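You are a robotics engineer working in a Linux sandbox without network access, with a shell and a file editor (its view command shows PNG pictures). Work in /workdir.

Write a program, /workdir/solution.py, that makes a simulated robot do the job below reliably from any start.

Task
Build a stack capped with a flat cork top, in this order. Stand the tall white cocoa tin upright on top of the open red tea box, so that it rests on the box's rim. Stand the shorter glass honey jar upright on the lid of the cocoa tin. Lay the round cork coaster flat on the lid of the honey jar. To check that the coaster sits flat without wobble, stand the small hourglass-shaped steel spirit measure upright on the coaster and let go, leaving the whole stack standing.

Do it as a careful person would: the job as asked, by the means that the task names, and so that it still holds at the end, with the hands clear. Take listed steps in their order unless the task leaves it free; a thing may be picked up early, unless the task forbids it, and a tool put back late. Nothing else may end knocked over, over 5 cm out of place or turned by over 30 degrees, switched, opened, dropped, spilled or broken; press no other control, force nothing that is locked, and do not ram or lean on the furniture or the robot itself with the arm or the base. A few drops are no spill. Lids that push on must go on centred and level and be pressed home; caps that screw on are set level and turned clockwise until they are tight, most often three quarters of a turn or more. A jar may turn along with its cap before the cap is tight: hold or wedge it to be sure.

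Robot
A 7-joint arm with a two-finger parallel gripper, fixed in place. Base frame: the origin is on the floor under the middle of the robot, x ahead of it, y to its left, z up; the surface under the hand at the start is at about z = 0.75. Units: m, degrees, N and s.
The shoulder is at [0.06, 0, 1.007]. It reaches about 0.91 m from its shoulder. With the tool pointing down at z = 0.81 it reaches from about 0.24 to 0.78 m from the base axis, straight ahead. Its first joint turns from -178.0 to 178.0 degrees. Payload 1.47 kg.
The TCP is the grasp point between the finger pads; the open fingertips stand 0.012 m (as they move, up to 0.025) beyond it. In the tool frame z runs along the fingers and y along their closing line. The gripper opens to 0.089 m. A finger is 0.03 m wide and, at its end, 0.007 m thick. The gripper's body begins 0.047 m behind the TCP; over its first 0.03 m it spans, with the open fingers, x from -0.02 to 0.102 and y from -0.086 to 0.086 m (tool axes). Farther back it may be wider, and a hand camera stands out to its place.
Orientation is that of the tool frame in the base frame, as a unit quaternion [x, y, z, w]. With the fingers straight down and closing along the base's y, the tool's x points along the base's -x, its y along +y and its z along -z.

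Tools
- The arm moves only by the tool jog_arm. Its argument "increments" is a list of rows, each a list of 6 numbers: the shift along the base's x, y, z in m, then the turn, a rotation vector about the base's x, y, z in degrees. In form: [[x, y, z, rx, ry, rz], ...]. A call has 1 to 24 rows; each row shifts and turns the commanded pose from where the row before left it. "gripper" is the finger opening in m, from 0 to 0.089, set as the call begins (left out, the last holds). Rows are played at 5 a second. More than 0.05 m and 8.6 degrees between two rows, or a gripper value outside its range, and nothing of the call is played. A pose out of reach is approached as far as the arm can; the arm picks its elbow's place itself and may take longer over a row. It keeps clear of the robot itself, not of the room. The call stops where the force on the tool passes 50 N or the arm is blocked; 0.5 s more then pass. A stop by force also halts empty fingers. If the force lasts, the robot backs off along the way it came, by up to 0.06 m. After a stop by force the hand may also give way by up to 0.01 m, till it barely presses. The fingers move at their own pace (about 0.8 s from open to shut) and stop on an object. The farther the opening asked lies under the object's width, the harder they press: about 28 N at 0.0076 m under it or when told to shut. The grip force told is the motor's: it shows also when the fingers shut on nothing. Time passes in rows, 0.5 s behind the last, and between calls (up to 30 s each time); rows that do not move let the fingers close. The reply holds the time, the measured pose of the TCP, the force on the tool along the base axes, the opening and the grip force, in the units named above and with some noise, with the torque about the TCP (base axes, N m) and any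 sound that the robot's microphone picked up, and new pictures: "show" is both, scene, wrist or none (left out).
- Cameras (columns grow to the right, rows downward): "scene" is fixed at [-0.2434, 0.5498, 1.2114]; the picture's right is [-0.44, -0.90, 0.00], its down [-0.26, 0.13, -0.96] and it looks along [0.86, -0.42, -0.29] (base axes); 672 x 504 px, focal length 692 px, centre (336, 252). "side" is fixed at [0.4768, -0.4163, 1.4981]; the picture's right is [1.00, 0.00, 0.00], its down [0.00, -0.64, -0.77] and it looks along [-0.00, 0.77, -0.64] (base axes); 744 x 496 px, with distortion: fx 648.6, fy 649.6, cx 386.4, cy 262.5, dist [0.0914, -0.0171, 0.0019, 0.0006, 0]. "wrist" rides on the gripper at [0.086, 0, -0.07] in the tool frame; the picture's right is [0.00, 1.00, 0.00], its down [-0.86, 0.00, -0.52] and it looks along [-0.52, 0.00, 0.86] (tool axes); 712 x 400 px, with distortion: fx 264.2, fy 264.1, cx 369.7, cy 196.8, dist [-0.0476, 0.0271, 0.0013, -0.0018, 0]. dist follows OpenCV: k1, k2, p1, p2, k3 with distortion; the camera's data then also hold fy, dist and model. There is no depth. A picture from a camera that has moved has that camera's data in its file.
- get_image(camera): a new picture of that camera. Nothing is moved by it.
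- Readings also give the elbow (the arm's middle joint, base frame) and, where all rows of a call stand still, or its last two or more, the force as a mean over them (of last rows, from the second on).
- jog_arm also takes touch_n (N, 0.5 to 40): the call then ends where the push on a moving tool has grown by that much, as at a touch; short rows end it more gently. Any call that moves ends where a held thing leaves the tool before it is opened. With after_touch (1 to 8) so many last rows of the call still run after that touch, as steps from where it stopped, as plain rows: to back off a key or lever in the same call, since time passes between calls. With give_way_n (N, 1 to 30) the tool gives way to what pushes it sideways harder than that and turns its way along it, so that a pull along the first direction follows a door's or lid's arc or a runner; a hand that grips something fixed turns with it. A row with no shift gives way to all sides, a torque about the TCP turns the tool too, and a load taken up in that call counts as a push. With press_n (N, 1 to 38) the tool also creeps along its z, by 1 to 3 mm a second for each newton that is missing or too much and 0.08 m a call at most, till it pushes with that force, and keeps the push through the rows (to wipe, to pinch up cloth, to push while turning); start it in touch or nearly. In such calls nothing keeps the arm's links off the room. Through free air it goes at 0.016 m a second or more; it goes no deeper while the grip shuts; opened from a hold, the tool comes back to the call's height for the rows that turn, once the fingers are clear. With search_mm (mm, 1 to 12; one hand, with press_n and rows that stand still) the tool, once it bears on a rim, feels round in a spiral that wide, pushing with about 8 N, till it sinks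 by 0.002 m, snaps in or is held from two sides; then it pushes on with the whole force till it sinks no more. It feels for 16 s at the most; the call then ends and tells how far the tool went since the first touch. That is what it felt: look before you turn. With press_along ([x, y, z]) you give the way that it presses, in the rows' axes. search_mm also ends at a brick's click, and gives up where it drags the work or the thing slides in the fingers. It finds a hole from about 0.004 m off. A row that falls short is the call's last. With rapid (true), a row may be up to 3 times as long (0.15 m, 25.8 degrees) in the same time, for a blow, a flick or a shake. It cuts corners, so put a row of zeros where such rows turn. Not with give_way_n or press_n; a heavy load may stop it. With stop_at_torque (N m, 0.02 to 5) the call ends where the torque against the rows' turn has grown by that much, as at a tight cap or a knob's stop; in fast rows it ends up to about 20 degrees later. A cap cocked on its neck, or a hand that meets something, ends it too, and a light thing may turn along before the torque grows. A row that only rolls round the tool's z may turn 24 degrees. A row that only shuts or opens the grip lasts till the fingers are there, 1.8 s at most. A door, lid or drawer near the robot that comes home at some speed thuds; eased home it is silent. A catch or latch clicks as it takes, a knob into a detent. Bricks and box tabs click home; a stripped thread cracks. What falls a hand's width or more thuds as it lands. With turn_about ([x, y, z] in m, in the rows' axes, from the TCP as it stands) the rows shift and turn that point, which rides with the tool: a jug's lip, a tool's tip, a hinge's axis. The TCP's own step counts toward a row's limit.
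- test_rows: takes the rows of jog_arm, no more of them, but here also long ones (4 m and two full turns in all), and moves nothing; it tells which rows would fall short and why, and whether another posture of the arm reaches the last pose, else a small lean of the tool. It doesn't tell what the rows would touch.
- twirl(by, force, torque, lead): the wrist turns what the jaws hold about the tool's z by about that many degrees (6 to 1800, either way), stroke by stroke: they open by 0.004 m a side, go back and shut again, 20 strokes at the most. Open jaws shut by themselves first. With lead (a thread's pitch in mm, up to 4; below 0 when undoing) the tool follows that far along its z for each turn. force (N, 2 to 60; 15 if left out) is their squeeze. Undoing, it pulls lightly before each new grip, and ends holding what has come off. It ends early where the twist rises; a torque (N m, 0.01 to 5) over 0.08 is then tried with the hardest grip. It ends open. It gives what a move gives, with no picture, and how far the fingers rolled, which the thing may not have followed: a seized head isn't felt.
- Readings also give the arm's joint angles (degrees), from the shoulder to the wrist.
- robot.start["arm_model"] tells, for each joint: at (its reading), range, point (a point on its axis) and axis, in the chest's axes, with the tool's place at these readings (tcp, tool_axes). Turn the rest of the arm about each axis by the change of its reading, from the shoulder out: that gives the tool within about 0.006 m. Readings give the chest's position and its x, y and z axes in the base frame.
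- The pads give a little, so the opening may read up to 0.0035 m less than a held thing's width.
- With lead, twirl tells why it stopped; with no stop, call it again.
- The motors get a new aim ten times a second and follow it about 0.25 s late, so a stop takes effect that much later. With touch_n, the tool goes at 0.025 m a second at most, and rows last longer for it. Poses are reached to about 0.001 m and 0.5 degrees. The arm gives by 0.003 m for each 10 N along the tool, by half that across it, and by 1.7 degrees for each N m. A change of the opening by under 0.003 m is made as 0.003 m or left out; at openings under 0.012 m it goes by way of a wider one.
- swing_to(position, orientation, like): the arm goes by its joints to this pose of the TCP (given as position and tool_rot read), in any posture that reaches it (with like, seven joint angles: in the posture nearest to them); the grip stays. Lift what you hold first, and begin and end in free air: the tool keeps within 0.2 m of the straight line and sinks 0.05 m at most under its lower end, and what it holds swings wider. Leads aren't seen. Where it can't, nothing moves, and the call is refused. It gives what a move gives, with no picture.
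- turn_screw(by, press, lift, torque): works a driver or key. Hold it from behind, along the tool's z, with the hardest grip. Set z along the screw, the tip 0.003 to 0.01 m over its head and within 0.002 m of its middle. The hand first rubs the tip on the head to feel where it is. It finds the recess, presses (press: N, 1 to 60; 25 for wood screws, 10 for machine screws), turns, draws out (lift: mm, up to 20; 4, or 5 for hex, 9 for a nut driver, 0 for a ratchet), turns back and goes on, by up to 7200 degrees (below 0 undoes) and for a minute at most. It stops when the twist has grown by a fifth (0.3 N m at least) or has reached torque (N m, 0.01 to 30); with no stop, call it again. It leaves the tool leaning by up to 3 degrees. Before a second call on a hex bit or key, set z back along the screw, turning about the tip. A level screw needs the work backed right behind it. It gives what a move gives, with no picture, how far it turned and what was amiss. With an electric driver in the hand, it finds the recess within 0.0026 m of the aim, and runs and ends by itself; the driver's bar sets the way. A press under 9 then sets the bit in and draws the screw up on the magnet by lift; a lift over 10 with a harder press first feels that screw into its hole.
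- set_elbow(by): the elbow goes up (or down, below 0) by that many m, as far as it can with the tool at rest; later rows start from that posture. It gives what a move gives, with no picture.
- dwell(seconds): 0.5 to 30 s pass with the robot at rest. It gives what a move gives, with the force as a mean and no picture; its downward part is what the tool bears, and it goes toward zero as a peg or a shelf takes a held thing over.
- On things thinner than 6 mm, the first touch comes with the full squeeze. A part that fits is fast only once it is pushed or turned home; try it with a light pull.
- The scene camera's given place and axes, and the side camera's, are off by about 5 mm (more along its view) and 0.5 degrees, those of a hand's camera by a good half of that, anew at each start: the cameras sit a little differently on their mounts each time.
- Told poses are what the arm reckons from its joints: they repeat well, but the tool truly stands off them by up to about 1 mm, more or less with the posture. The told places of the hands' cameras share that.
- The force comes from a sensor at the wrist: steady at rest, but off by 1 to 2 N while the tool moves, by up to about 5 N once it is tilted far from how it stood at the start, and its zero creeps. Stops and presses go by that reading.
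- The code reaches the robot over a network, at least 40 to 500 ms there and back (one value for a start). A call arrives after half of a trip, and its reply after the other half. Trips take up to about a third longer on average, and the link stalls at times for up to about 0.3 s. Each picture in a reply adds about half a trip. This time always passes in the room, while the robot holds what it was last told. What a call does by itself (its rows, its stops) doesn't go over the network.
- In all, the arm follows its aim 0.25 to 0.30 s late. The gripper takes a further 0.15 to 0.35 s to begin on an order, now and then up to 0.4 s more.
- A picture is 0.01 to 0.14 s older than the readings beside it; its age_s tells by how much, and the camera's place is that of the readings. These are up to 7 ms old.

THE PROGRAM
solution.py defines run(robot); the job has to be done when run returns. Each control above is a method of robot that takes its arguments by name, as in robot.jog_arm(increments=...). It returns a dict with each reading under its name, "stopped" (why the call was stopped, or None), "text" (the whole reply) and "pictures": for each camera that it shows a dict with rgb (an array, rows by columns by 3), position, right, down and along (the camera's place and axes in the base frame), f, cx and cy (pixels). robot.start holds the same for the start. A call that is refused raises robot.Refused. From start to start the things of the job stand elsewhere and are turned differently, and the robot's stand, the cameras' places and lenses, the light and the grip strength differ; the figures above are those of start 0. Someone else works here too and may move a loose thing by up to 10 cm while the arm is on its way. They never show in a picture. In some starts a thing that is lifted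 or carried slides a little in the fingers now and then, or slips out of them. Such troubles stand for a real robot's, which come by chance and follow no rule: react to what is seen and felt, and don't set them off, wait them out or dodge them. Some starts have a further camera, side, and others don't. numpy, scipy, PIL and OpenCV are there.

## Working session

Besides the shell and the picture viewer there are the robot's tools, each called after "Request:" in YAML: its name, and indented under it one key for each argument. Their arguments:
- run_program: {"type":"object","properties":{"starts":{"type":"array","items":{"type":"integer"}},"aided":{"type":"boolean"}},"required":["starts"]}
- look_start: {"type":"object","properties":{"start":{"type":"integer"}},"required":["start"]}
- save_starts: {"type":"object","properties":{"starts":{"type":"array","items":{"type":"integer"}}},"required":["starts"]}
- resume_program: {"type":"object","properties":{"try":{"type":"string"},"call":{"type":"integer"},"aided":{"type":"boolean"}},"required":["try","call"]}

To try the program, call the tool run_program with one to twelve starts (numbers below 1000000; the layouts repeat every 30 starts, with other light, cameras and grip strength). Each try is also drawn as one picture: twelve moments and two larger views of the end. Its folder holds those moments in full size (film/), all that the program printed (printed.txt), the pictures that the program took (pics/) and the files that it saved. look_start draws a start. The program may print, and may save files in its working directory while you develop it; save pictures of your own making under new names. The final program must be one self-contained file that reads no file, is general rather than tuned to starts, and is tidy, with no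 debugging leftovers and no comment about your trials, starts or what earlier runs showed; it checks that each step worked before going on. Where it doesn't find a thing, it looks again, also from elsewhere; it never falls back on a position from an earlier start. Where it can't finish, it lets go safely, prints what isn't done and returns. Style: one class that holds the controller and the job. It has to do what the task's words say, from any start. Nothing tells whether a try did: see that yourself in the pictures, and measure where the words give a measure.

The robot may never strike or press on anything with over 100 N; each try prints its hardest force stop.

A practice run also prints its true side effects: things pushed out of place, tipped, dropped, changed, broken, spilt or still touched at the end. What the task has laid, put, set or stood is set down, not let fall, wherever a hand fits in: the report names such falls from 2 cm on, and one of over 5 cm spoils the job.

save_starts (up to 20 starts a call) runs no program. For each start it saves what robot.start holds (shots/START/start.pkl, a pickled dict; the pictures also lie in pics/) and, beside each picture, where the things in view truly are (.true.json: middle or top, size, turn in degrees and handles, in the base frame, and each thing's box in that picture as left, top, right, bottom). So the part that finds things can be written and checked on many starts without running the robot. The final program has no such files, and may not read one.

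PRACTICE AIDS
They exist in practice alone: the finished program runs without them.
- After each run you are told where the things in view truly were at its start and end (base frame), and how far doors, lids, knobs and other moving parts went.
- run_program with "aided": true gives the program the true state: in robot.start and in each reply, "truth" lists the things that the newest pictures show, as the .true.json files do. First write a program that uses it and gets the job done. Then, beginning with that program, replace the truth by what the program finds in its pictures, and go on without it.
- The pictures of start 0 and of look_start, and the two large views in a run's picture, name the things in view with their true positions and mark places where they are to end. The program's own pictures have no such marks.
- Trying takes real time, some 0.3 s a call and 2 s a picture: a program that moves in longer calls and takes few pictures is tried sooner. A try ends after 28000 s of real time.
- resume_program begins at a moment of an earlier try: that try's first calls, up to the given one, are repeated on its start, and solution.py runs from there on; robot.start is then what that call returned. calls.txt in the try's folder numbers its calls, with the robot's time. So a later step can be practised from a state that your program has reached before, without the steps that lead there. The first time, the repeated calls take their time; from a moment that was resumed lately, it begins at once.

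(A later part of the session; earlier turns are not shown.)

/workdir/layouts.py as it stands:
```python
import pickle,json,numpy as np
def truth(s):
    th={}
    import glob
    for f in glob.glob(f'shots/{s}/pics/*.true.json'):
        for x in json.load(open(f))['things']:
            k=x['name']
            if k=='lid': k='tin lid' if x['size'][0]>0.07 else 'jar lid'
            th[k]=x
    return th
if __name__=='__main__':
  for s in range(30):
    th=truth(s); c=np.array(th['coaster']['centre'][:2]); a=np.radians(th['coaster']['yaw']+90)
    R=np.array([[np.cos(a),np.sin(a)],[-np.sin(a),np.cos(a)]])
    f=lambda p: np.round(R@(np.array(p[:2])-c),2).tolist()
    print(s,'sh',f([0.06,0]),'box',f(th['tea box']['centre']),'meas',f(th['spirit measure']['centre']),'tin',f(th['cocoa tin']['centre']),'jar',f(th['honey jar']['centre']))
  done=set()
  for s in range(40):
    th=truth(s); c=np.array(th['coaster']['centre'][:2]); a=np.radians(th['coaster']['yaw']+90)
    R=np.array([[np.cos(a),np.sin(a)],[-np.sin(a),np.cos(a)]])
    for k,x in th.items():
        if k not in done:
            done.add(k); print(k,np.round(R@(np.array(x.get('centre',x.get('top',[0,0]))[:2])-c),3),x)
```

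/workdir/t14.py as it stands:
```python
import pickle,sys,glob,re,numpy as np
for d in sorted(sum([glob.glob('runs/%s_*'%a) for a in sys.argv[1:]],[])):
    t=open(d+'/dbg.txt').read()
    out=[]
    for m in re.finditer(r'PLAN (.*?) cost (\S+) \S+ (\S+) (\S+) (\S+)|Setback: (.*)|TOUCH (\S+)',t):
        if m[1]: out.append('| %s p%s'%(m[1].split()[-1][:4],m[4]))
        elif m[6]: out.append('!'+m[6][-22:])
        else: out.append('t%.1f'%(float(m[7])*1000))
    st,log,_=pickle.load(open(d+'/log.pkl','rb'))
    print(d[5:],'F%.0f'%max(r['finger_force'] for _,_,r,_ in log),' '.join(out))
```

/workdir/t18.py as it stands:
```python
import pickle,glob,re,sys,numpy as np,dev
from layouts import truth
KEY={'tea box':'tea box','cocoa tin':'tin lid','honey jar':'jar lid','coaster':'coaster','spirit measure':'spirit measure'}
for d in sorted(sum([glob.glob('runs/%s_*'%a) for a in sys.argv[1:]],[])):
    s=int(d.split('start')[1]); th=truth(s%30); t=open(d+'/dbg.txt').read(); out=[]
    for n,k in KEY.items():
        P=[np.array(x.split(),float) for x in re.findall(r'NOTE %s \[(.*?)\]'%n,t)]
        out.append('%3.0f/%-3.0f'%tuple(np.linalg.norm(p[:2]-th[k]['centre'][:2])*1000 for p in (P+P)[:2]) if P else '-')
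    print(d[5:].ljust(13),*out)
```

Request:
run_program:
  starts: [28,25,18,24]

```text
start 28: the program ran to its end; ended at 237 s after 106 calls; force stops 0; side effects: none; picture: runs/020_start28/film.png
truly, at the start (base frame, m): cocoa tin middle [0.452, 0.195, 0.813], turned 157.0 degrees; tea box middle [0.699, 0.451, 0.789], turned -46.0 degrees; honey jar middle [0.663, 0.17, 0.798], turned 121.0 degrees; lid middle [0.452, 0.195, 0.87], turned 157.0 degrees; coaster middle [0.551, 0.509, 0.815], turned -45.0 degrees; lid middle [0.663, 0.17, 0.842], turned 121.0 degrees; spirit measure middle [0.352, 0.248, 0.794], turned 150.0 degrees
truly, at the end (base frame, m): cocoa tin middle [0.7, 0.452, 0.891], turned -163.0 degrees; tea box middle [0.699, 0.451, 0.789], turned -46.0 degrees; honey jar middle [0.702, 0.453, 1.005], turned 120.0 degrees; lid middle [0.7, 0.452, 0.948], turned -163.0 degrees; coaster middle [0.7, 0.453, 1.059], turned -45.0 degrees; lid middle [0.702, 0.453, 1.049], turned 120.0 degrees; spirit measure middle [0.7, 0.45, 1.106], turned -163.0 degrees; dial middle [0.551, 0.509, 0.798], turned to 0.0 degrees (shut 0.0, open 355.0); kitchen timer middle [0.551, 0.509, 0.767], turned -45.0 degrees; foil lid of the white yoghurt bottle middle [0.756, 0.7, 0.846]; foil lid of the dark blue yoghurt bottle middle [0.818, 0.68, 0.846]
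truly, parts that move: dial turns from 0 (shut) to 355 (open) degrees: 0 at the start, 0 to 0 on the way, 0 at the end

start 25: the program ran to its end; ended at 247 s after 113 calls; force stops 0; side effects: none; picture: runs/020_start25/film.png
truly, at the start (base frame, m): cocoa tin middle [0.325, 0.076, 0.813], turned 48.0 degrees; tea box middle [0.321, 0.386, 0.789], turned -119.0 degrees; honey jar middle [0.764, 0.213, 0.798], turned -54.0 degrees; lid middle [0.325, 0.076, 0.87], turned 48.0 degrees; coaster middle [0.55, 0.52, 0.815], turned -90.0 degrees; lid middle [0.764, 0.213, 0.842], turned -54.0 degrees; spirit measure middle [0.411, 0.521, 0.794], turned -51.0 degrees; bar spoon middle [0.475, 0.04, 0.754], turned 88.0 degrees; blue ice cream ball middle [0.563, 0.13, 0.779], turned -10.0 degrees; green ice cream ball middle [0.581, 0.162, 0.779], turned -50.0 degrees; green ice cream ball middle [0.578, 0.117, 0.767], turned 150.0 degrees; blue ice cream ball middle [0.58, 0.142, 0.767], turned 110.0 degrees; small bowl middle [0.6, 0.13, 0.773], turned -90.0 degrees; green ice cream ball middle [0.618, 0.098, 0.779], turned -170.0 degrees; green ice cream ball middle [0.599, 0.105, 0.767], turned -50.0 degrees; green ice cream ball middle [0.6, 0.13, 0.767], turned -90.0 degrees
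truly, at the end (base frame, m): cocoa tin middle [0.324, 0.386, 0.891], turned 48.0 degrees; tea box middle [0.321, 0.386, 0.789], turned -119.0 degrees; honey jar middle [0.324, 0.387, 1.005], turned -54.0 degrees; lid middle [0.324, 0.386, 0.948], turned 48.0 degrees; coaster middle [0.323, 0.387, 1.059], turned -50.0 degrees; lid middle [0.324, 0.387, 1.049], turned -54.0 degrees; spirit measure middle [0.324, 0.387, 1.106], turned -89.0 degrees
truly, parts that move: dial turns from 0 (shut) to 355 (open) degrees: 0 at the start, 0 to 0 on the way, 0 at the end; window handle turns from 0 (shut) to 90 (open) degrees: 0 at the start, 0 to 0 on the way, 0 at the end

start 18: the program ran to its end; ended at 225 s after 114 calls; force stops 0; side effects: none; picture: runs/020_start18/film.png
truly, at the start (base frame, m): cocoa tin middle [0.443, 0.061, 0.813], turned 107.0 degrees; tea box middle [0.283, 0.253, 0.789], turned -38.0 degrees; honey jar middle [0.556, 0.123, 0.798], turned 90.0 degrees; lid middle [0.443, 0.061, 0.87], turned 107.0 degrees; coaster middle [0.516, 0.403, 0.815], turned -45.0 degrees; lid middle [0.556, 0.123, 0.842], turned 90.0 degrees; spirit measure middle [0.232, 0.456, 0.794], turned 179.0 degrees
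truly, at the end (base frame, m): cocoa tin middle [0.284, 0.255, 0.891], turned 107.0 degrees; tea box middle [0.283, 0.253, 0.789], turned -38.0 degrees; honey jar middle [0.287, 0.255, 1.005], turned 89.0 degrees; lid middle [0.284, 0.255, 0.948], turned 107.0 degrees; coaster middle [0.286, 0.26, 1.059], turned -45.0 degrees; lid middle [0.287, 0.255, 1.049], turned 89.0 degrees; spirit measure middle [0.282, 0.262, 1.106], turned 166.0 degrees
truly, parts that move: dial turns from 0 (shut) to 355 (open) degrees: 0 at the start, 0 to 0 on the way, 0 at the end; syrup pump slides from 0 (shut) to 13 (open) mm: -0 at the start, -0 to -0 on the way, -0 at the end

start 24: the program ran to its end; ended at 256 s after 116 calls; force stops 0; side effects: none; picture: runs/020_start24/film.png
truly, at the start (base frame, m): cocoa tin middle [0.764, -0.047, 0.813], turned 55.0 degrees; tea box middle [0.551, 0.265, 0.789], turned -55.0 degrees; honey jar middle [0.69, 0.318, 0.798], turned -38.0 degrees; lid middle [0.764, -0.047, 0.87], turned 55.0 degrees; coaster middle [0.516, 0.474, 0.815], turned -45.0 degrees; lid middle [0.69, 0.318, 0.842], turned -38.0 degrees; spirit measure middle [0.352, 0.192, 0.794], turned -55.0 degrees; dial middle [0.516, 0.474, 0.798], turned to 0.0 degrees (shut 0.0, open 355.0); kitchen timer middle [0.516, 0.474, 0.767], turned -45.0 degrees
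truly, at the end (base frame, m): cocoa tin middle [0.553, 0.268, 0.891], turned 55.0 degrees; tea box middle [0.551, 0.265, 0.789], turned -55.0 degrees; honey jar middle [0.553, 0.267, 1.005], turned -38.0 degrees; lid middle [0.553, 0.268, 0.948], turned 55.0 degrees; coaster middle [0.551, 0.268, 1.059], turned -66.0 degrees; lid middle [0.553, 0.267, 1.049], turned -38.0 degrees; spirit measure middle [0.549, 0.269, 1.106], turned -65.0 degrees
truly, parts that move: dial turns from 0 (shut) to 355 (open) degrees: 0 at the start, 0 to 0 on the way, 0 at the end; syrup pump slides from 0 (shut) to 13 (open) mm: -0 at the start, -0 to -0 on the way, -0 at the end
```

```bash
cd /workdir && python3 t14.py 020; python3 t18.py 020; grep -h -e SURVEY -e HANG runs/020_*/dbg.txt | cut -c1-100
```

```text
020_start18 F28 | tin p0 t-2.1 | jar p0 t-2.0 | coas p71 t0.9 | meas p62
020_start24 F28 | tin p18 t-3.2 | jar p18 t-2.5 | coas p78 t0.8 | meas p62
020_start25 F28 | tin p18 t-3.2 | jar p35 t-2.8 | coas p78 t-0.2 | meas p62
020_start28 F20 | tin p35 t-3.2 | jar p35 t0.9 | coas p71 t1.6 | meas p62
020_start18     3/3     1/1     2/1     2/1     2/2  
020_start24     3/3     3/2     3/1     2/1     2/2  
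020_start25     3/3     1/0     1/0     2/1     2/0  
020_start28     1/1     1/0     0/0     1/2     1/0  
SURVEY 13 tea box [0.2845 0.2551 0.8287 2.4883] [0.75 0.76 0.81]
SURVEY 13 cocoa tin [0.4438 0.0618 0.8777 0.    ] [1. 1. 1.]
SURVEY 13 honey jar [0.5581 0.1231 0.8476 0.    ] [1. 1. 1.]
SURVEY 13 coaster [0.5175 0.4048 0.8168 0.    ] [1. 1. 1.]
SURVEY 13 spirit measure [0.2333 0.4578 0.8372 0.    ] [1. 1. 1.]
HANG [ 0.031  0.    -0.009] [ 0.99 -0.   -0.1 ] 0.84
HANG [ 0.032  0.    -0.009] [ 0.99 -0.   -0.1 ] 0.92
SURVEY 12 tea box [0.5531 0.2677 0.8297 2.1944] [0.84 0.86 0.92]
SURVEY 12 cocoa tin [ 0.7665 -0.0468  0.8775  0.    ] [0.98 0.98 1.  ]
SURVEY 12 honey jar [0.692  0.3197 0.848  0.    ] [1. 1. 1.]
SURVEY 12 coaster [ 0.5174  0.4754  0.817  -0.    ] [1. 1. 1.]
SURVEY 12 spirit measure [0.3534 0.1935 0.8366 0.    ] [0.95 1.   1.  ]
HANG [ 0.032  0.    -0.012] [ 1.   -0.   -0.07] 0.81
HANG [ 0.033  0.    -0.013] [ 1.   -0.   -0.03] 0.83
SURVEY 11 tea box [0.3235 0.3864 0.8302 1.0795] [0.71 0.77 0.8 ]
SURVEY 11 cocoa tin [0.3256 0.0759 0.8774 0.    ] [0.97 1.   1.  ]
SURVEY 11 honey jar [0.7653 0.2125 0.8485 0.    ] [0.98 1.   1.  ]
SURVEY 11 coaster [ 0.5516  0.5202  0.8174 -0.    ] [1. 1. 1.]
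SURVEY 11 spirit measure [ 0.4125  0.5214  0.8379 -0.    ] [1. 1. 1.]
HANG [ 0.036  0.    -0.015] [ 0.98 -0.   -0.21] 0.86
HANG [ 0.036  0.    -0.013] [ 0.99 -0.   -0.14] 0.9
SURVEY 8 tea box [0.6989 0.4522 0.8294 2.3335] [0.81 0.84 0.84]
SURVEY 8 cocoa tin [0.4515 0.1946 0.8774 0.    ] [0.95 0.95 1.  ]
SURVEY 8 honey jar [0.663  0.17   0.8478 0.    ] [0.94 1.   1.  ]
SURVEY 8 coaster [0.5507 0.5096 0.8159 0.    ] [1. 1. 1.]
SURVEY 8 spirit measure [ 0.3466  0.6607  0.8392 -0.    ] [0.44 0.53 0.53]
HANG [ 0.032  0.    -0.009] [ 0.99 -0.   -0.14] 0.91
HANG [ 0.032 -0.001 -0.009] [ 1.   -0.   -0.03] 0.82
```

```bash
cd /workdir && wc -l src/*.py && cat src/00_head.py src/10_base.py
```

```text
   60 src/00_head.py
  182 src/10_base.py
  120 src/20_plan.py
  240 src/30_vision.py
   41 src/40_room.py
   85 src/50_motion.py
  112 src/60_look.py
  170 src/70_job.py
 1010 total
"""Stack a cocoa tin, a honey jar, a cork coaster and a spirit measure on a tea box."""
from collections import namedtuple
from types import SimpleNamespace

import cv2
import numpy as np
from scipy import ndimage
from scipy.optimize import least_squares
from scipy.spatial.transform import Rotation

TABLE = 0.75
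UP = np.array([0.0, 0.0, 1.0])
OPEN = 0.089

BOX, TIN, JAR, COASTER, MEASURE = "tea box", "cocoa tin", "honey jar", "coaster", "spirit measure"
STACK = [BOX, TIN, JAR, COASTER, MEASURE]

# radius: of the top outline; skirt: how far that outline goes down; body: the widest radius;
# width, depth: the fingers' opening on it and how far under its top they hold it;
# colour: how its top looks from above; proof: the share of its outline that a picture has to show.
Shape = namedtuple("Shape", "radius skirt body height width depth colour proof")
SHAPES = {
    BOX: Shape(None, 0.0, 0.043, 0.078, None, None, "dark", 0.55),
    TIN: Shape(0.040, 0.018, 0.043, 0.129, 0.085, 0.021, "gold", 0.55),
    JAR: Shape(0.0286, 0.014, 0.035, 0.099, 0.070, 0.040, "gold", 0.55),
    COASTER: Shape(0.0495, 0.005, 0.050, 0.006, 0.006, 0.003, "cork", 0.65),
    MEASURE: Shape(0.021, 0.0, 0.022, 0.088, 0.033, 0.040, "dark", 0.72),
}
BOX_RIM = (0.064, 0.0255)  # half length and half width
PINCH_OPENING = 0.036  # for going over and under the coaster's edge
PINCH_REACH = 0.061  # from the TCP to the middle of the pinched coaster
HANG_DEPTH = 0.033  # from the rim down to the TCP when the measure hangs on level fingers by its flare
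PEDESTAL = 0.025  # radius of what the coaster lies on

# Spheres that cover the arm: last joint that moves it, x, y, z from the shoulder at zero angles, radius.
ARM_SPHERES = np.array([
    (1, 0, 0, 0.1, 0.075), (1, 0, 0, 0.18, 0.06), (2, 0.03, 0, 0.24, 0.06),
    (2, 0.053, 0.05, 0.293, 0.06), (2, 0.053, -0.05, 0.293, 0.06),
    (3, -0.01, 0.05, 0.36, 0.06), (3, -0.01, -0.05, 0.36, 0.06), (3, -0.025, 0, 0.42, 0.05),
    (4, -0.025, 0, 0.47, 0.048), (4, -0.025, -0.01, 0.515, 0.048),
    (4, -0.025, -0.05, 0.57, 0.042), (4, -0.025, -0.05, 0.636, 0.05),
    (5, -0.025, 0.015, 0.636, 0.055), (5, -0.063, 0, 0.636, 0.05),
    (5, -0.101, 0, 0.63, 0.052), (5, -0.101, 0, 0.675, 0.046), (5, -0.101, 0, 0.715, 0.046)])
# Spheres that cover the hand: share of the opening that adds to y, x, y, z in the tool frame, radius.
HAND_SPHERES = np.array(
    [(0, -0.042, 0, -0.1, 0.032), (0, 0.087, 0, -0.083, 0.028), (0, 0.055, 0, -0.108, 0.018)]
    + [(side * share, 0, side * y, z, radius) for side in (-1, 1) for share, y, z, radius in (
        (0, 0.02, -0.135, 0.04), (0, 0.02, -0.1, 0.04), (0, 0.028, -0.068, 0.031),
        (0.35, 0.033, -0.048, 0.022), (0.5, 0.004, -0.01, 0.017), (0.5, 0.004, 0.01, 0.017))])
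# Joint angles within which the arm neither stretches straight nor folds onto itself.
WORKING_RANGE = np.radians([(-175, 175), (-116, 118), (-100, 100), (28, 165), (-175, 175), (-85, 170), (-175, 175)])
MAST = (-0.115, 0.175, 0.02)  # x, y and radius of the mast on the robot's stand

# The map of the room: its cell, its lowest corner and its cells along x, y and z.
CELL, MAP_CORNER, MAP_SIZE = 0.01, np.array([-0.3, -0.8, TABLE + 0.01]), (140, 180, 46)


class StackBuilder:
    """Controller and job. A thing's place is [x, y, z of its top, yaw]; a setback is a RuntimeError."""

    def __init__(self, robot):
        self.robot = robot
        self.reading = robot.start
        self.random = np.random.default_rng(0)
        self.load_arm(robot.start)

        position, rotation = self.pose_of(robot.start)
        self.mount = rotation.T @ (robot.start["pictures"]["wrist"]["position"] - position)
        self.sight = rotation.T @ robot.start["pictures"]["wrist"]["along"]
        self.mount_error = np.zeros(6)

        self.voxels = np.moveaxis(np.indices(MAP_SIZE, np.float32), 0, -1) * CELL + MAP_CORNER
        self.free = np.zeros(MAP_SIZE, bool)
        self.table = np.ones(MAP_SIZE[:2], np.uint8)
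        self.seen = np.zeros(MAP_SIZE, int)
        self.footprints = []
        self.clutter = np.full(MAP_SIZE[:2], TABLE)
        self.room_distance = np.ones(MAP_SIZE)

        self.places = {}
        self.stacked = [BOX]
        self.held = None

    # ------------------------------------------------------------------ geometry

    @staticmethod
    def pose_of(reading):
        return np.array(reading["position"]), Rotation.from_quat(reading["tool_rot"]).as_matrix()

    @property
    def pose(self):
        return self.pose_of(self.reading)

    @property
    def joints(self):
        return np.radians(self.reading["joint angles"])

    @staticmethod
    def tool_axes(azimuth, pitch, roll=0.0):
        """Tool orientations (degrees): pitch 0 points down, 90 along the azimuth; roll 0 has the camera in front."""
        angles = np.stack(np.broadcast_arrays(azimuth, 180 - np.asarray(pitch), 180 + np.asarray(roll)), axis=-1)
        return Rotation.from_euler("ZYZ", angles, degrees=True).as_matrix()

    @staticmethod
    def turned(rotation, turn):
        return Rotation.from_rotvec(turn).as_matrix() @ rotation

    @staticmethod
    def turn_between(rotation, goal):
        return Rotation.from_matrix(goal @ np.swapaxes(rotation, -1, -2)).as_rotvec()

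    def azimuth_of(self, point):
        return np.degrees(np.arctan2(point[..., 1] - self.shoulder[1], point[..., 0] - self.shoulder[0]))

    @staticmethod
    def fingertip(opening):
        """How far the fingertips stand beyond the TCP; they advance as they shut."""
        return 0.025 - 0.013 * (opening / OPEN) ** 2.5

    @staticmethod
    def side_distance(name, place, points):
        """Level distances of points from a thing's side; the box counts as a rounded bar."""
        offset = points[..., :2] - place[:2]
        if name == BOX:
            along = np.array([np.cos(place[3]), np.sin(place[3])])
            offset = offset - np.clip(offset @ along, -0.04, 0.04)[..., None] * along
        return np.linalg.norm(offset, axis=-1) - SHAPES[name].body

    @staticmethod
    def cells(points):
        """The map's indices of points, given with or without their heights."""
        return tuple(np.clip(np.round((values - low) / CELL).astype(int), 0, size - 1)
                     for values, low, size in zip(np.moveaxis(points, -1, 0), MAP_CORNER, MAP_SIZE))

    def held_rims(self):
        """Points round the top and then round the foot of the held thing, in the tool frame."""
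        shape, angle = SHAPES[self.held.name], np.linspace(0, 2 * np.pi, 24)
        ring = (shape.body + 0.003) * np.c_[np.cos(angle), np.sin(angle), 0 * angle]
        return np.r_[ring + 0.002 * UP, ring - (shape.height + 0.002) * UP] @ self.held.axes.T + self.held.top

    # ------------------------------------------------------------------ the arm's model

    def load_arm(self, start):
        model = start["arm_model"]
        chest, origin = np.array(start["chest axes"]).T, np.array(start["chest position"])
        self.model_joints = np.radians(model["at"])
        self.pivots = np.array(model["point"]) @ chest.T + origin
        self.spins = np.array(model["axis"]) @ chest.T
        self.spins /= np.linalg.norm(self.spins, axis=1, keepdims=True)
        self.model_tcp = chest @ model["tcp"] + origin
        self.model_tool = Rotation.from_matrix(chest @ np.array(model["tool_axes"]).T).as_matrix()
        self.shoulder = self.pivots[0]

        self.sphere_links = ARM_SPHERES[:, 0].astype(int)
        turns, shifts = (part[0, self.sphere_links] for part in self.link_motions(np.zeros((1, 7))))
        self.sphere_centres = np.einsum("kji,kj->ki", turns, self.shoulder + ARM_SPHERES[:, 1:4] @ chest.T - shifts)

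    def link_motions(self, joints):
        """Each link's turn and shift from the modelled posture, for many postures at once."""
        turn, shift, turns, shifts = np.eye(3), 0.0, [], []
        for angle, spin, pivot in zip((joints - self.model_joints).T, self.spins, self.pivots):
            cross, angle = np.cross(np.eye(3), spin), angle[:, None, None]
            after = turn @ (np.eye(3) + np.sin(angle) * cross + (1 - np.cos(angle)) * (cross @ cross))
            turn, shift = after, shift + (turn - after) @ pivot
            turns.append(turn)
            shifts.append(shift)
        return np.stack(turns, axis=1), np.stack(shifts, axis=1)

    def forward(self, joints):
        """The tool's positions, orientations and Jacobians in these postures."""
        turns, shifts = self.link_motions(joints)
        position = turns[:, 6] @ self.model_tcp + shifts[:, 6]
        spins = np.einsum("nkij,kj->nki", turns, self.spins)
        pivots = np.einsum("nkij,kj->nki", turns, self.pivots) + shifts
        jacobian = np.concatenate([np.cross(spins, position[:, None] - pivots), spins], axis=2)
        return position, turns[:, 6] @ self.model_tool, jacobian.transpose(0, 2, 1)

    def inverse(self, joints, position, rotation, rounds):
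        """The nearest postures that reach the poses, and whether they do."""
        for _ in range(rounds):
            now, axes, jacobian = self.forward(joints)
            error = np.c_[position - now, self.turn_between(axes, rotation)]
            transposed = jacobian.transpose(0, 2, 1)
            step = (transposed @ np.linalg.solve(jacobian @ transposed + 1e-4 * np.eye(6), error[..., None]))[..., 0]
            step /= np.maximum(1, np.abs(step).max(axis=1, keepdims=True) / 0.4)
            joints = np.clip(joints + step, *WORKING_RANGE.T)
        return joints, np.linalg.norm(error, axis=1) < 0.002

    def clearance(self, joints, opening, touching=()):
        """The least gap round the arm in each posture; the hand may meet the things named in touching."""
        turns, shifts = self.link_motions(joints)
        arm = np.einsum("nkij,kj->nki", turns[:, self.sphere_links], self.sphere_centres) + shifts[:, self.sphere_links]
        hand = HAND_SPHERES[:, 1:] + np.outer(HAND_SPHERES[:, 0], [0, opening, 0, 0])
        if self.held:
            hand = np.r_[hand, np.c_[self.held_rims()[-24::2], np.zeros(12)]]
        links, radii = np.r_[self.sphere_links, [6] * len(hand)], np.r_[ARM_SPHERES[:, 4], hand[:, 3]]
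        hand = (hand[:, :3] @ self.model_tool.T + self.model_tcp) @ turns[:, 6].transpose(0, 2, 1) + shifts[:, 6, None]
        points = np.concatenate([arm, hand], axis=1)

        gaps = np.minimum(self.room_distance[self.cells(points)], points[..., 2] - TABLE + 0.015)
        gaps = np.minimum(gaps, np.linalg.norm(points[..., :2] - MAST[:2], axis=-1) - MAST[2])
        column = np.linalg.norm(points[..., :2] - self.shoulder[:2], axis=-1)
        column = np.hypot(column, np.maximum(points[..., 2] - self.shoulder[2] - 0.05, 0)) - 0.1
        gaps = np.where(links > 3, np.minimum(gaps, column), gaps)
        for name, place in self.places.items():
            if self.held and name == self.held.name:
                continue
            side, above = self.side_distance(name, place, points), points[..., 2] - place[2]
            gap = np.hypot(np.maximum(side, 0), np.maximum(above, 0))
            gaps = np.where((links == 6) & (name in touching), gaps, np.minimum(gaps, gap))
        return (gaps - radii).min(axis=1)

    def strain(self, joints, opening, touching=()):
        """A cost for each posture: it grows near obstacles and joint limits, and is infinite at them."""
        gap = self.clearance(joints, opening, touching)
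        margin = np.minimum(joints - WORKING_RANGE[:, 0], WORKING_RANGE[:, 1] - joints).min(axis=1)
        cost = 6 * np.maximum(1 - gap / 0.05, 0) ** 2 + 2 * np.maximum(1 - margin / 0.4, 0) ** 2 + 0.3 * joints[:, 2] ** 2
        return np.where((gap > 0.004) & (margin > 0.03), cost, np.inf)

    def postures(self, positions, rotations, seeds):
        """Postures that reach the poses, from several seeds each, and the pose that each belongs to."""
        index = np.repeat(np.arange(len(positions)), seeds)
        spread = np.radians([30, 20, 35, 20, 150, 80, 150]) * self.random.uniform(-1, 1, (len(index), 7))
        spread[::seeds] = 0
        joints = np.radians([0, 0, 0, 95, 0, 55, 0]) + spread
        joints[:, 0] += np.radians(self.azimuth_of(positions))[index]
        joints, reached = self.inverse(joints, positions[index], rotations[index], 35)
        return joints[reached], index[reached]

    def trace(self, joints, position, rotation, opening, touching=()):
        """Follow straight strokes from postures to poses: the postures at their ends and their worst strain."""
        start, axes, _ = self.forward(joints)
        turn = self.turn_between(axes, rotation)
        length = max(np.linalg.norm(position - start, axis=1).max() / 0.03, np.linalg.norm(turn, axis=1).max() / 0.15)
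        cost = np.zeros(len(joints))
        for share in np.linspace(0, 1, int(length) + 2)[1:]:
            before = joints
            joints, reached = self.inverse(joints, start + share * (position - start), self.turned(axes, share * turn), 3)
            smooth = reached & (np.abs(joints - before).max(axis=1) < 0.35)
            cost = np.maximum(cost, np.where(smooth, self.strain(joints, opening, touching), np.inf))
        return joints, cost
```

```bash
cd /workdir && cat src/20_plan.py src/40_room.py src/50_motion.py
```

```text
    # ------------------------------------------------------------------ planning

    @staticmethod
    def grip_point(name, place, rotation):
        """Where the TCP is when the tool, turned like this, holds the thing at this place."""
        shape, fingers = SHAPES[name], rotation[..., 2]
        if name == COASTER:
            return place[:3] - shape.depth * UP - PINCH_REACH * fingers
        steep = np.clip(-fingers[..., 2:], 0.01, 1)
        palm_limit = (0.043 - shape.radius * np.sqrt(1 - steep ** 2)) / steep
        return place[:3] - np.minimum(shape.depth, palm_limit) * UP

    def approach_point(self, name, rotation):
        """Where the TCP ends its approach: for the coaster, with the edge just over the lower finger."""
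        place, fingers = self.places[name], rotation[..., 2]
        point = self.grip_point(name, place, rotation)
        if name == COASTER:
            point = point + SHAPES[name].body * (fingers - self.levelled(rotation)[..., 2]) + 0.007 * UP
        return point

    def levelled(self, rotation):
        """These orientations, tipped so that the fingers lie level."""
        fingers = rotation[..., 2]
        axis = np.cross(fingers, UP)
        return self.turned(rotation, axis / np.linalg.norm(axis, axis=-1, keepdims=True) * np.arcsin(-fingers[..., 2:]))

    def destination(self, name):
        """The thing's place on top of the stack."""
        return self.places[self.stacked[-1]] + [0, 0, SHAPES[name].height, 0]

    def carry_top(self, name):
        """How high the thing's top is carried, so that its foot clears all that is on its way."""
        way = np.linspace(self.places[name][:2], self.destination(name)[:2], 30)
        tops = [ndimage.maximum_filter(self.clutter, 11)[self.cells(way)].max()]
        tops += [place[2] for other, place in self.places.items()
                 if other != name and self.side_distance(other, place, way).min() < SHAPES[name].body + 0.04]
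        return max(tops) + SHAPES[name].height + {COASTER: 0.08, MEASURE: 0.06}.get(name, 0.04)

    @staticmethod
    def open_width(name):
        return PINCH_OPENING if name == COASTER else OPEN

    def rate_carries(self, name, joints):
        """For postures that hold the lifted thing: the cost and the end orientation of the best way onto the stack."""
        turns = np.radians(np.arange(-160, 161, 20))
        count, opening, place = len(joints), self.open_width(name), self.destination(name)
        joints, turns = np.repeat(joints, len(turns), axis=0), np.tile(turns, count)
        lifted, rotation, _ = self.forward(joints)
        rotation = self.turned(rotation, turns[:, None] * UP)
        goal = self.grip_point(name, place, rotation)
        joints, cost = self.trace(joints, np.c_[goal[:, :2], lifted[:, 2]], rotation, opening, [name])
        for position in (goal, goal - 0.09 * rotation[..., 2]):
            joints, more = self.trace(joints, position, rotation, opening, self.stacked + [name])
            cost = np.maximum(cost, more)
        cost = (cost + 0.15 * np.abs(turns)).reshape(count, -1)
        return cost.min(axis=1), rotation.reshape(count, -1, 3, 3)[np.arange(count), cost.argmin(axis=1)]

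    def lifted_pose(self, name, position, rotation):
        """The pose in which the thing, gripped at this pose, is ready to be carried."""
        rise = self.carry_top(name) - self.places[name][2]
        return position + rise * UP, self.levelled(rotation) if name in (COASTER, MEASURE) else rotation

    def plan_pick(self, name):
        """The best grip from which the thing also gets onto the stack: its orientation and the posture above it.

        What the pictures left unseen counts as tall at first, and as less so if that leaves no way.
        """
        for tallest in (0.3, 0.11, 0.05):
            self.update_room(tallest)
            plan = self.best_grip(name)
            if plan:
                return plan
            print("NOPLAN", tallest)  # DEBUG
        raise RuntimeError(f"no grip brings the {name} onto the stack")

    def best_grip(self, name):
        if name == COASTER:
            choices = np.meshgrid(np.arange(0, 360, 10), [78, 71, 64, 57], [-90, 90])
        else:
            choices = np.meshgrid(np.arange(0, 360, 15), [68, 62, 55, 48] if name == MEASURE else [0, 18, 35, 50], [0])
        choices = getattr(self, 'choices', choices)  # DEBUG
        azimuth, pitch, roll = (choice.ravel() for choice in choices)
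        rotations, opening = self.tool_axes(azimuth, pitch, roll), self.open_width(name)
        points = self.approach_point(name, rotations)
        joints, index = self.postures(points, rotations, 8)
        bias = (90 - pitch) / 12 if name in (COASTER, MEASURE) else (pitch / 40) ** 2
        cost = self.strain(joints, opening, [name])
        keep = np.flatnonzero(np.isfinite(cost))
        if not len(keep):
            return None
        joints, index, cost = joints[keep], index[keep], cost[keep]
        point, rotation = points[index], rotations[index]

        standoff = point - self.standoff(name) * rotation[..., 2]
        above, way_in = self.trace(joints, standoff, rotation, opening, [name])
        above, way_down = self.trace(above, standoff + (0.14 if name == COASTER else 0.05) * UP, rotation, opening, [name])
        lifted, way_up = self.trace(joints, *self.lifted_pose(name, point, rotation), opening, [name])
        cost = np.max([cost, way_in, way_down, way_up], axis=0) + bias[index]
        cost += 0.05 * np.abs(above - self.joints).sum(axis=1)

        order = np.argsort(cost)[:np.isfinite(cost).sum()]
        order = order[np.sort(np.unique(index[order] * 2 + (joints[order, 4] > 0), return_index=True)[1])]
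        best, best_cost = None, np.inf
        for first in range(0, len(order), 30):
            batch = order[first:first + 30]
            if cost[batch[0]] >= best_cost:
                break
            total = cost[batch] + self.rate_carries(name, lifted[batch])[0]
            if total.min() < best_cost:
                best, best_cost = batch[total.argmin()], total.min()
        if best is None:
            return None
        print("PLAN", name, "cost %.2f %.2f" % (best_cost, cost[best]), azimuth[index[best]], pitch[index[best]], roll[index[best]], np.degrees(joints[best]).round())  # DEBUG
        return rotation[best], above[best]

    @staticmethod
    def standoff(name):
        """How far before the end of its approach the hand takes its last look."""
        return 0.04 if name == COASTER else 0.075


    # ------------------------------------------------------------------ the room

    def carve(self, view):
        """Mark as free all that lies between a view's camera and bare table."""
        smooth = cv2.GaussianBlur(view.rgb, (0, 0), 1.3)
        grey = smooth.mean(axis=2)
        slope = np.hypot(*(cv2.Sobel(smooth, -1, dx, 1 - dx, scale=0.125) for dx in (0, 1))).max(axis=2)
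        plain = (np.ptp(smooth, axis=2) < 0.09 * grey) & (slope < 0.026) & (grey > 0.35) & (view.usable > 0)
        plain = cv2.morphologyEx(plain.astype(np.uint8), cv2.MORPH_OPEN, cv2.getStructuringElement(cv2.MORPH_ELLIPSE, (13, 13)))
        pixels = self.project(view, self.voxels.reshape(-1, MAP_SIZE[2], 3))
        self.free |= self.sample(self.largest_part(plain), pixels).reshape(MAP_SIZE) > 0
        self.seen += self.sample(view.usable, pixels).reshape(MAP_SIZE)

    @staticmethod
    def largest_part(mask):
        labels = ndimage.label(mask)[0]
        return (labels == 1 + np.bincount(labels.ravel(), minlength=2)[1:].argmax()).astype(np.uint8)

    @staticmethod
    def hull_of(mask):
        return cv2.fillConvexPoly(np.zeros_like(mask), cv2.convexHull(cv2.findNonZero(mask)), 1)

    def update_room(self, tallest=0.3):
        """Heights of the clutter, and distances from it and from all that lies beyond the table."""
        ground, levels = self.voxels[:, :, 0], self.voxels[0, 0, :, 2]
        table = self.largest_part(self.free[..., 0])
        if not table.any():
            raise RuntimeError("the table is not in view")
        room = self.hull_of(table | (np.linalg.norm(ground[..., :2] - self.shoulder[:2], axis=-1) < 0.3))
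        self.table = self.hull_of(table)
        covered = cv2.erode(self.table, np.ones((7, 7))) > table
        for name, place in self.footprints:
            covered &= self.side_distance(name, place, ground) > 0.025

        rooted = np.cumprod(~self.free, axis=2, dtype=bool)
        loose = ~self.free & (self.seen > 1) & (levels < TABLE + 0.17)
        heights = np.where(rooted | loose, levels, TABLE).max(axis=2)
        self.clutter = ndimage.grey_opening(np.where(covered, np.minimum(heights, TABLE + tallest), TABLE), 3)
        solid = (levels <= self.clutter[..., None]) | (room == 0)[..., None]
        self.room_distance = ndimage.distance_transform_edt(~solid) * CELL

    # ------------------------------------------------------------------ moving

    def jog(self, rows, **options):
        """Play rows; gives why they were stopped, if they were."""
        self.reading = self.robot.jog_arm(increments=np.asarray(rows, float).tolist(), **options)
        self.check_hold()
        return self.reading["stopped"]

    def check_hold(self):
        if self.held and abs(self.reading["opening"] - self.held.opening) > 0.004:
            name, self.held = self.held.name, None
            raise RuntimeError(f"the {name} slipped out of the fingers")

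        self.jog(np.zeros((4, 6)), gripper=opening)

    def look(self):
        self.jog(np.zeros((1, 6)), show="wrist")
        return self.make_view(self.reading)

    def move(self, position, rotation=None, stride=0.035, **options):
        """A straight stroke through free air that starts and ends softly."""
        start, axes = self.pose
        turn = np.zeros(3) if rotation is None else np.degrees(self.turn_between(axes, rotation))
        count = 2 + int(1.5 * max(np.linalg.norm(position - start) / stride, np.linalg.norm(turn) / 8))
        time = np.linspace(0, 1, count + 1)
        rows = np.outer(np.diff(3 * time ** 2 - 2 * time ** 3), np.r_[position - start, turn])
        for part in np.array_split(rows, -(-count // 24)):
            if self.jog(part, **options):
                raise RuntimeError(f"the arm was stopped ({self.reading['stopped']})")
        if np.linalg.norm(self.pose[0] - position) > 0.006:
            raise RuntimeError("the arm fell short of its aim")

    def feel(self, position, stride):
        """Creep toward a position; True if the tool touched something on the way."""
        shift = position - self.pose[0]
        count = 1 + int(np.linalg.norm(shift) / stride)
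        rows = np.tile(np.r_[shift / count, 0, 0, 0], (count, 1))
        return any(self.jog(part, touch_n=3) for part in np.array_split(rows, -(-count // 24)))

    def travel(self, goal):
        """Go by the joints to a posture, by way of another where that keeps farther from things."""
        for _ in range(4):
            start, opening = self.joints, self.reading["opening"]
            detours = self.random.normal(size=(200, 7)) * np.linspace(0, 0.6, 200)[:, None]
            vias = np.clip((start + goal) / 2 + detours, *WORKING_RANGE.T)
            paths = np.concatenate([np.linspace(start, vias, 12, axis=1), np.linspace(vias, goal, 12, axis=1)], axis=1)
            gaps = self.clearance(paths.reshape(-1, 7), opening).reshape(len(vias), -1)
            least = min(0.015, gaps[0, 0] - 0.005, gaps[0, -1] - 0.005)
            cost = 10 * np.max(np.maximum(1 - gaps / min(0.05, gaps[0, 0], gaps[0, -1]), 0) ** 2, axis=1)
            cost += np.linalg.norm(detours, axis=1)
            cost[gaps.min(axis=1) < least] = np.inf
            print("TRAVEL", cost.argmin(), round(cost.min(), 2), gaps[cost.argmin()].min().round(3), np.degrees(goal).round())  # DEBUG
            if not np.isfinite(cost.min()):
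                continue
            corners = [start, goal] if cost.argmin() == 0 else [start, vias[cost.argmin()], goal]
            try:
                for begin, end in zip(corners, corners[1:]):
                    for joints in np.linspace(begin, end, 2 + int(np.abs(end - begin)[:6].max() / 0.9))[1:]:
                        self.swing(joints)
                return
            except self.robot.Refused as error:
                print("REFUSED", error)  # DEBUG
                continue
        raise RuntimeError("the arm found no free way")

    def swing(self, joints):
        position, rotation, _ = self.forward(joints[None])
        self.reading = self.robot.swing_to(position=position[0].tolist(), like=np.degrees(joints).tolist(),
                                           orientation=Rotation.from_matrix(rotation[0]).as_quat().tolist())
        self.check_hold()
        if self.reading["stopped"]:
            raise RuntimeError(f"the arm was stopped ({self.reading['stopped']})")

    def reach(self, positions, rotations):
        """Travel to the easiest of these poses; False if none is safe."""
        joints, _ = self.postures(positions, rotations, 6)
        if not len(joints):
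            return False
        cost = self.strain(joints, self.reading["opening"]) + 0.2 * np.abs(joints - self.joints).sum(axis=1)
        if cost.min() > 6:
            return False
        self.travel(joints[cost.argmin()])
        return True
```

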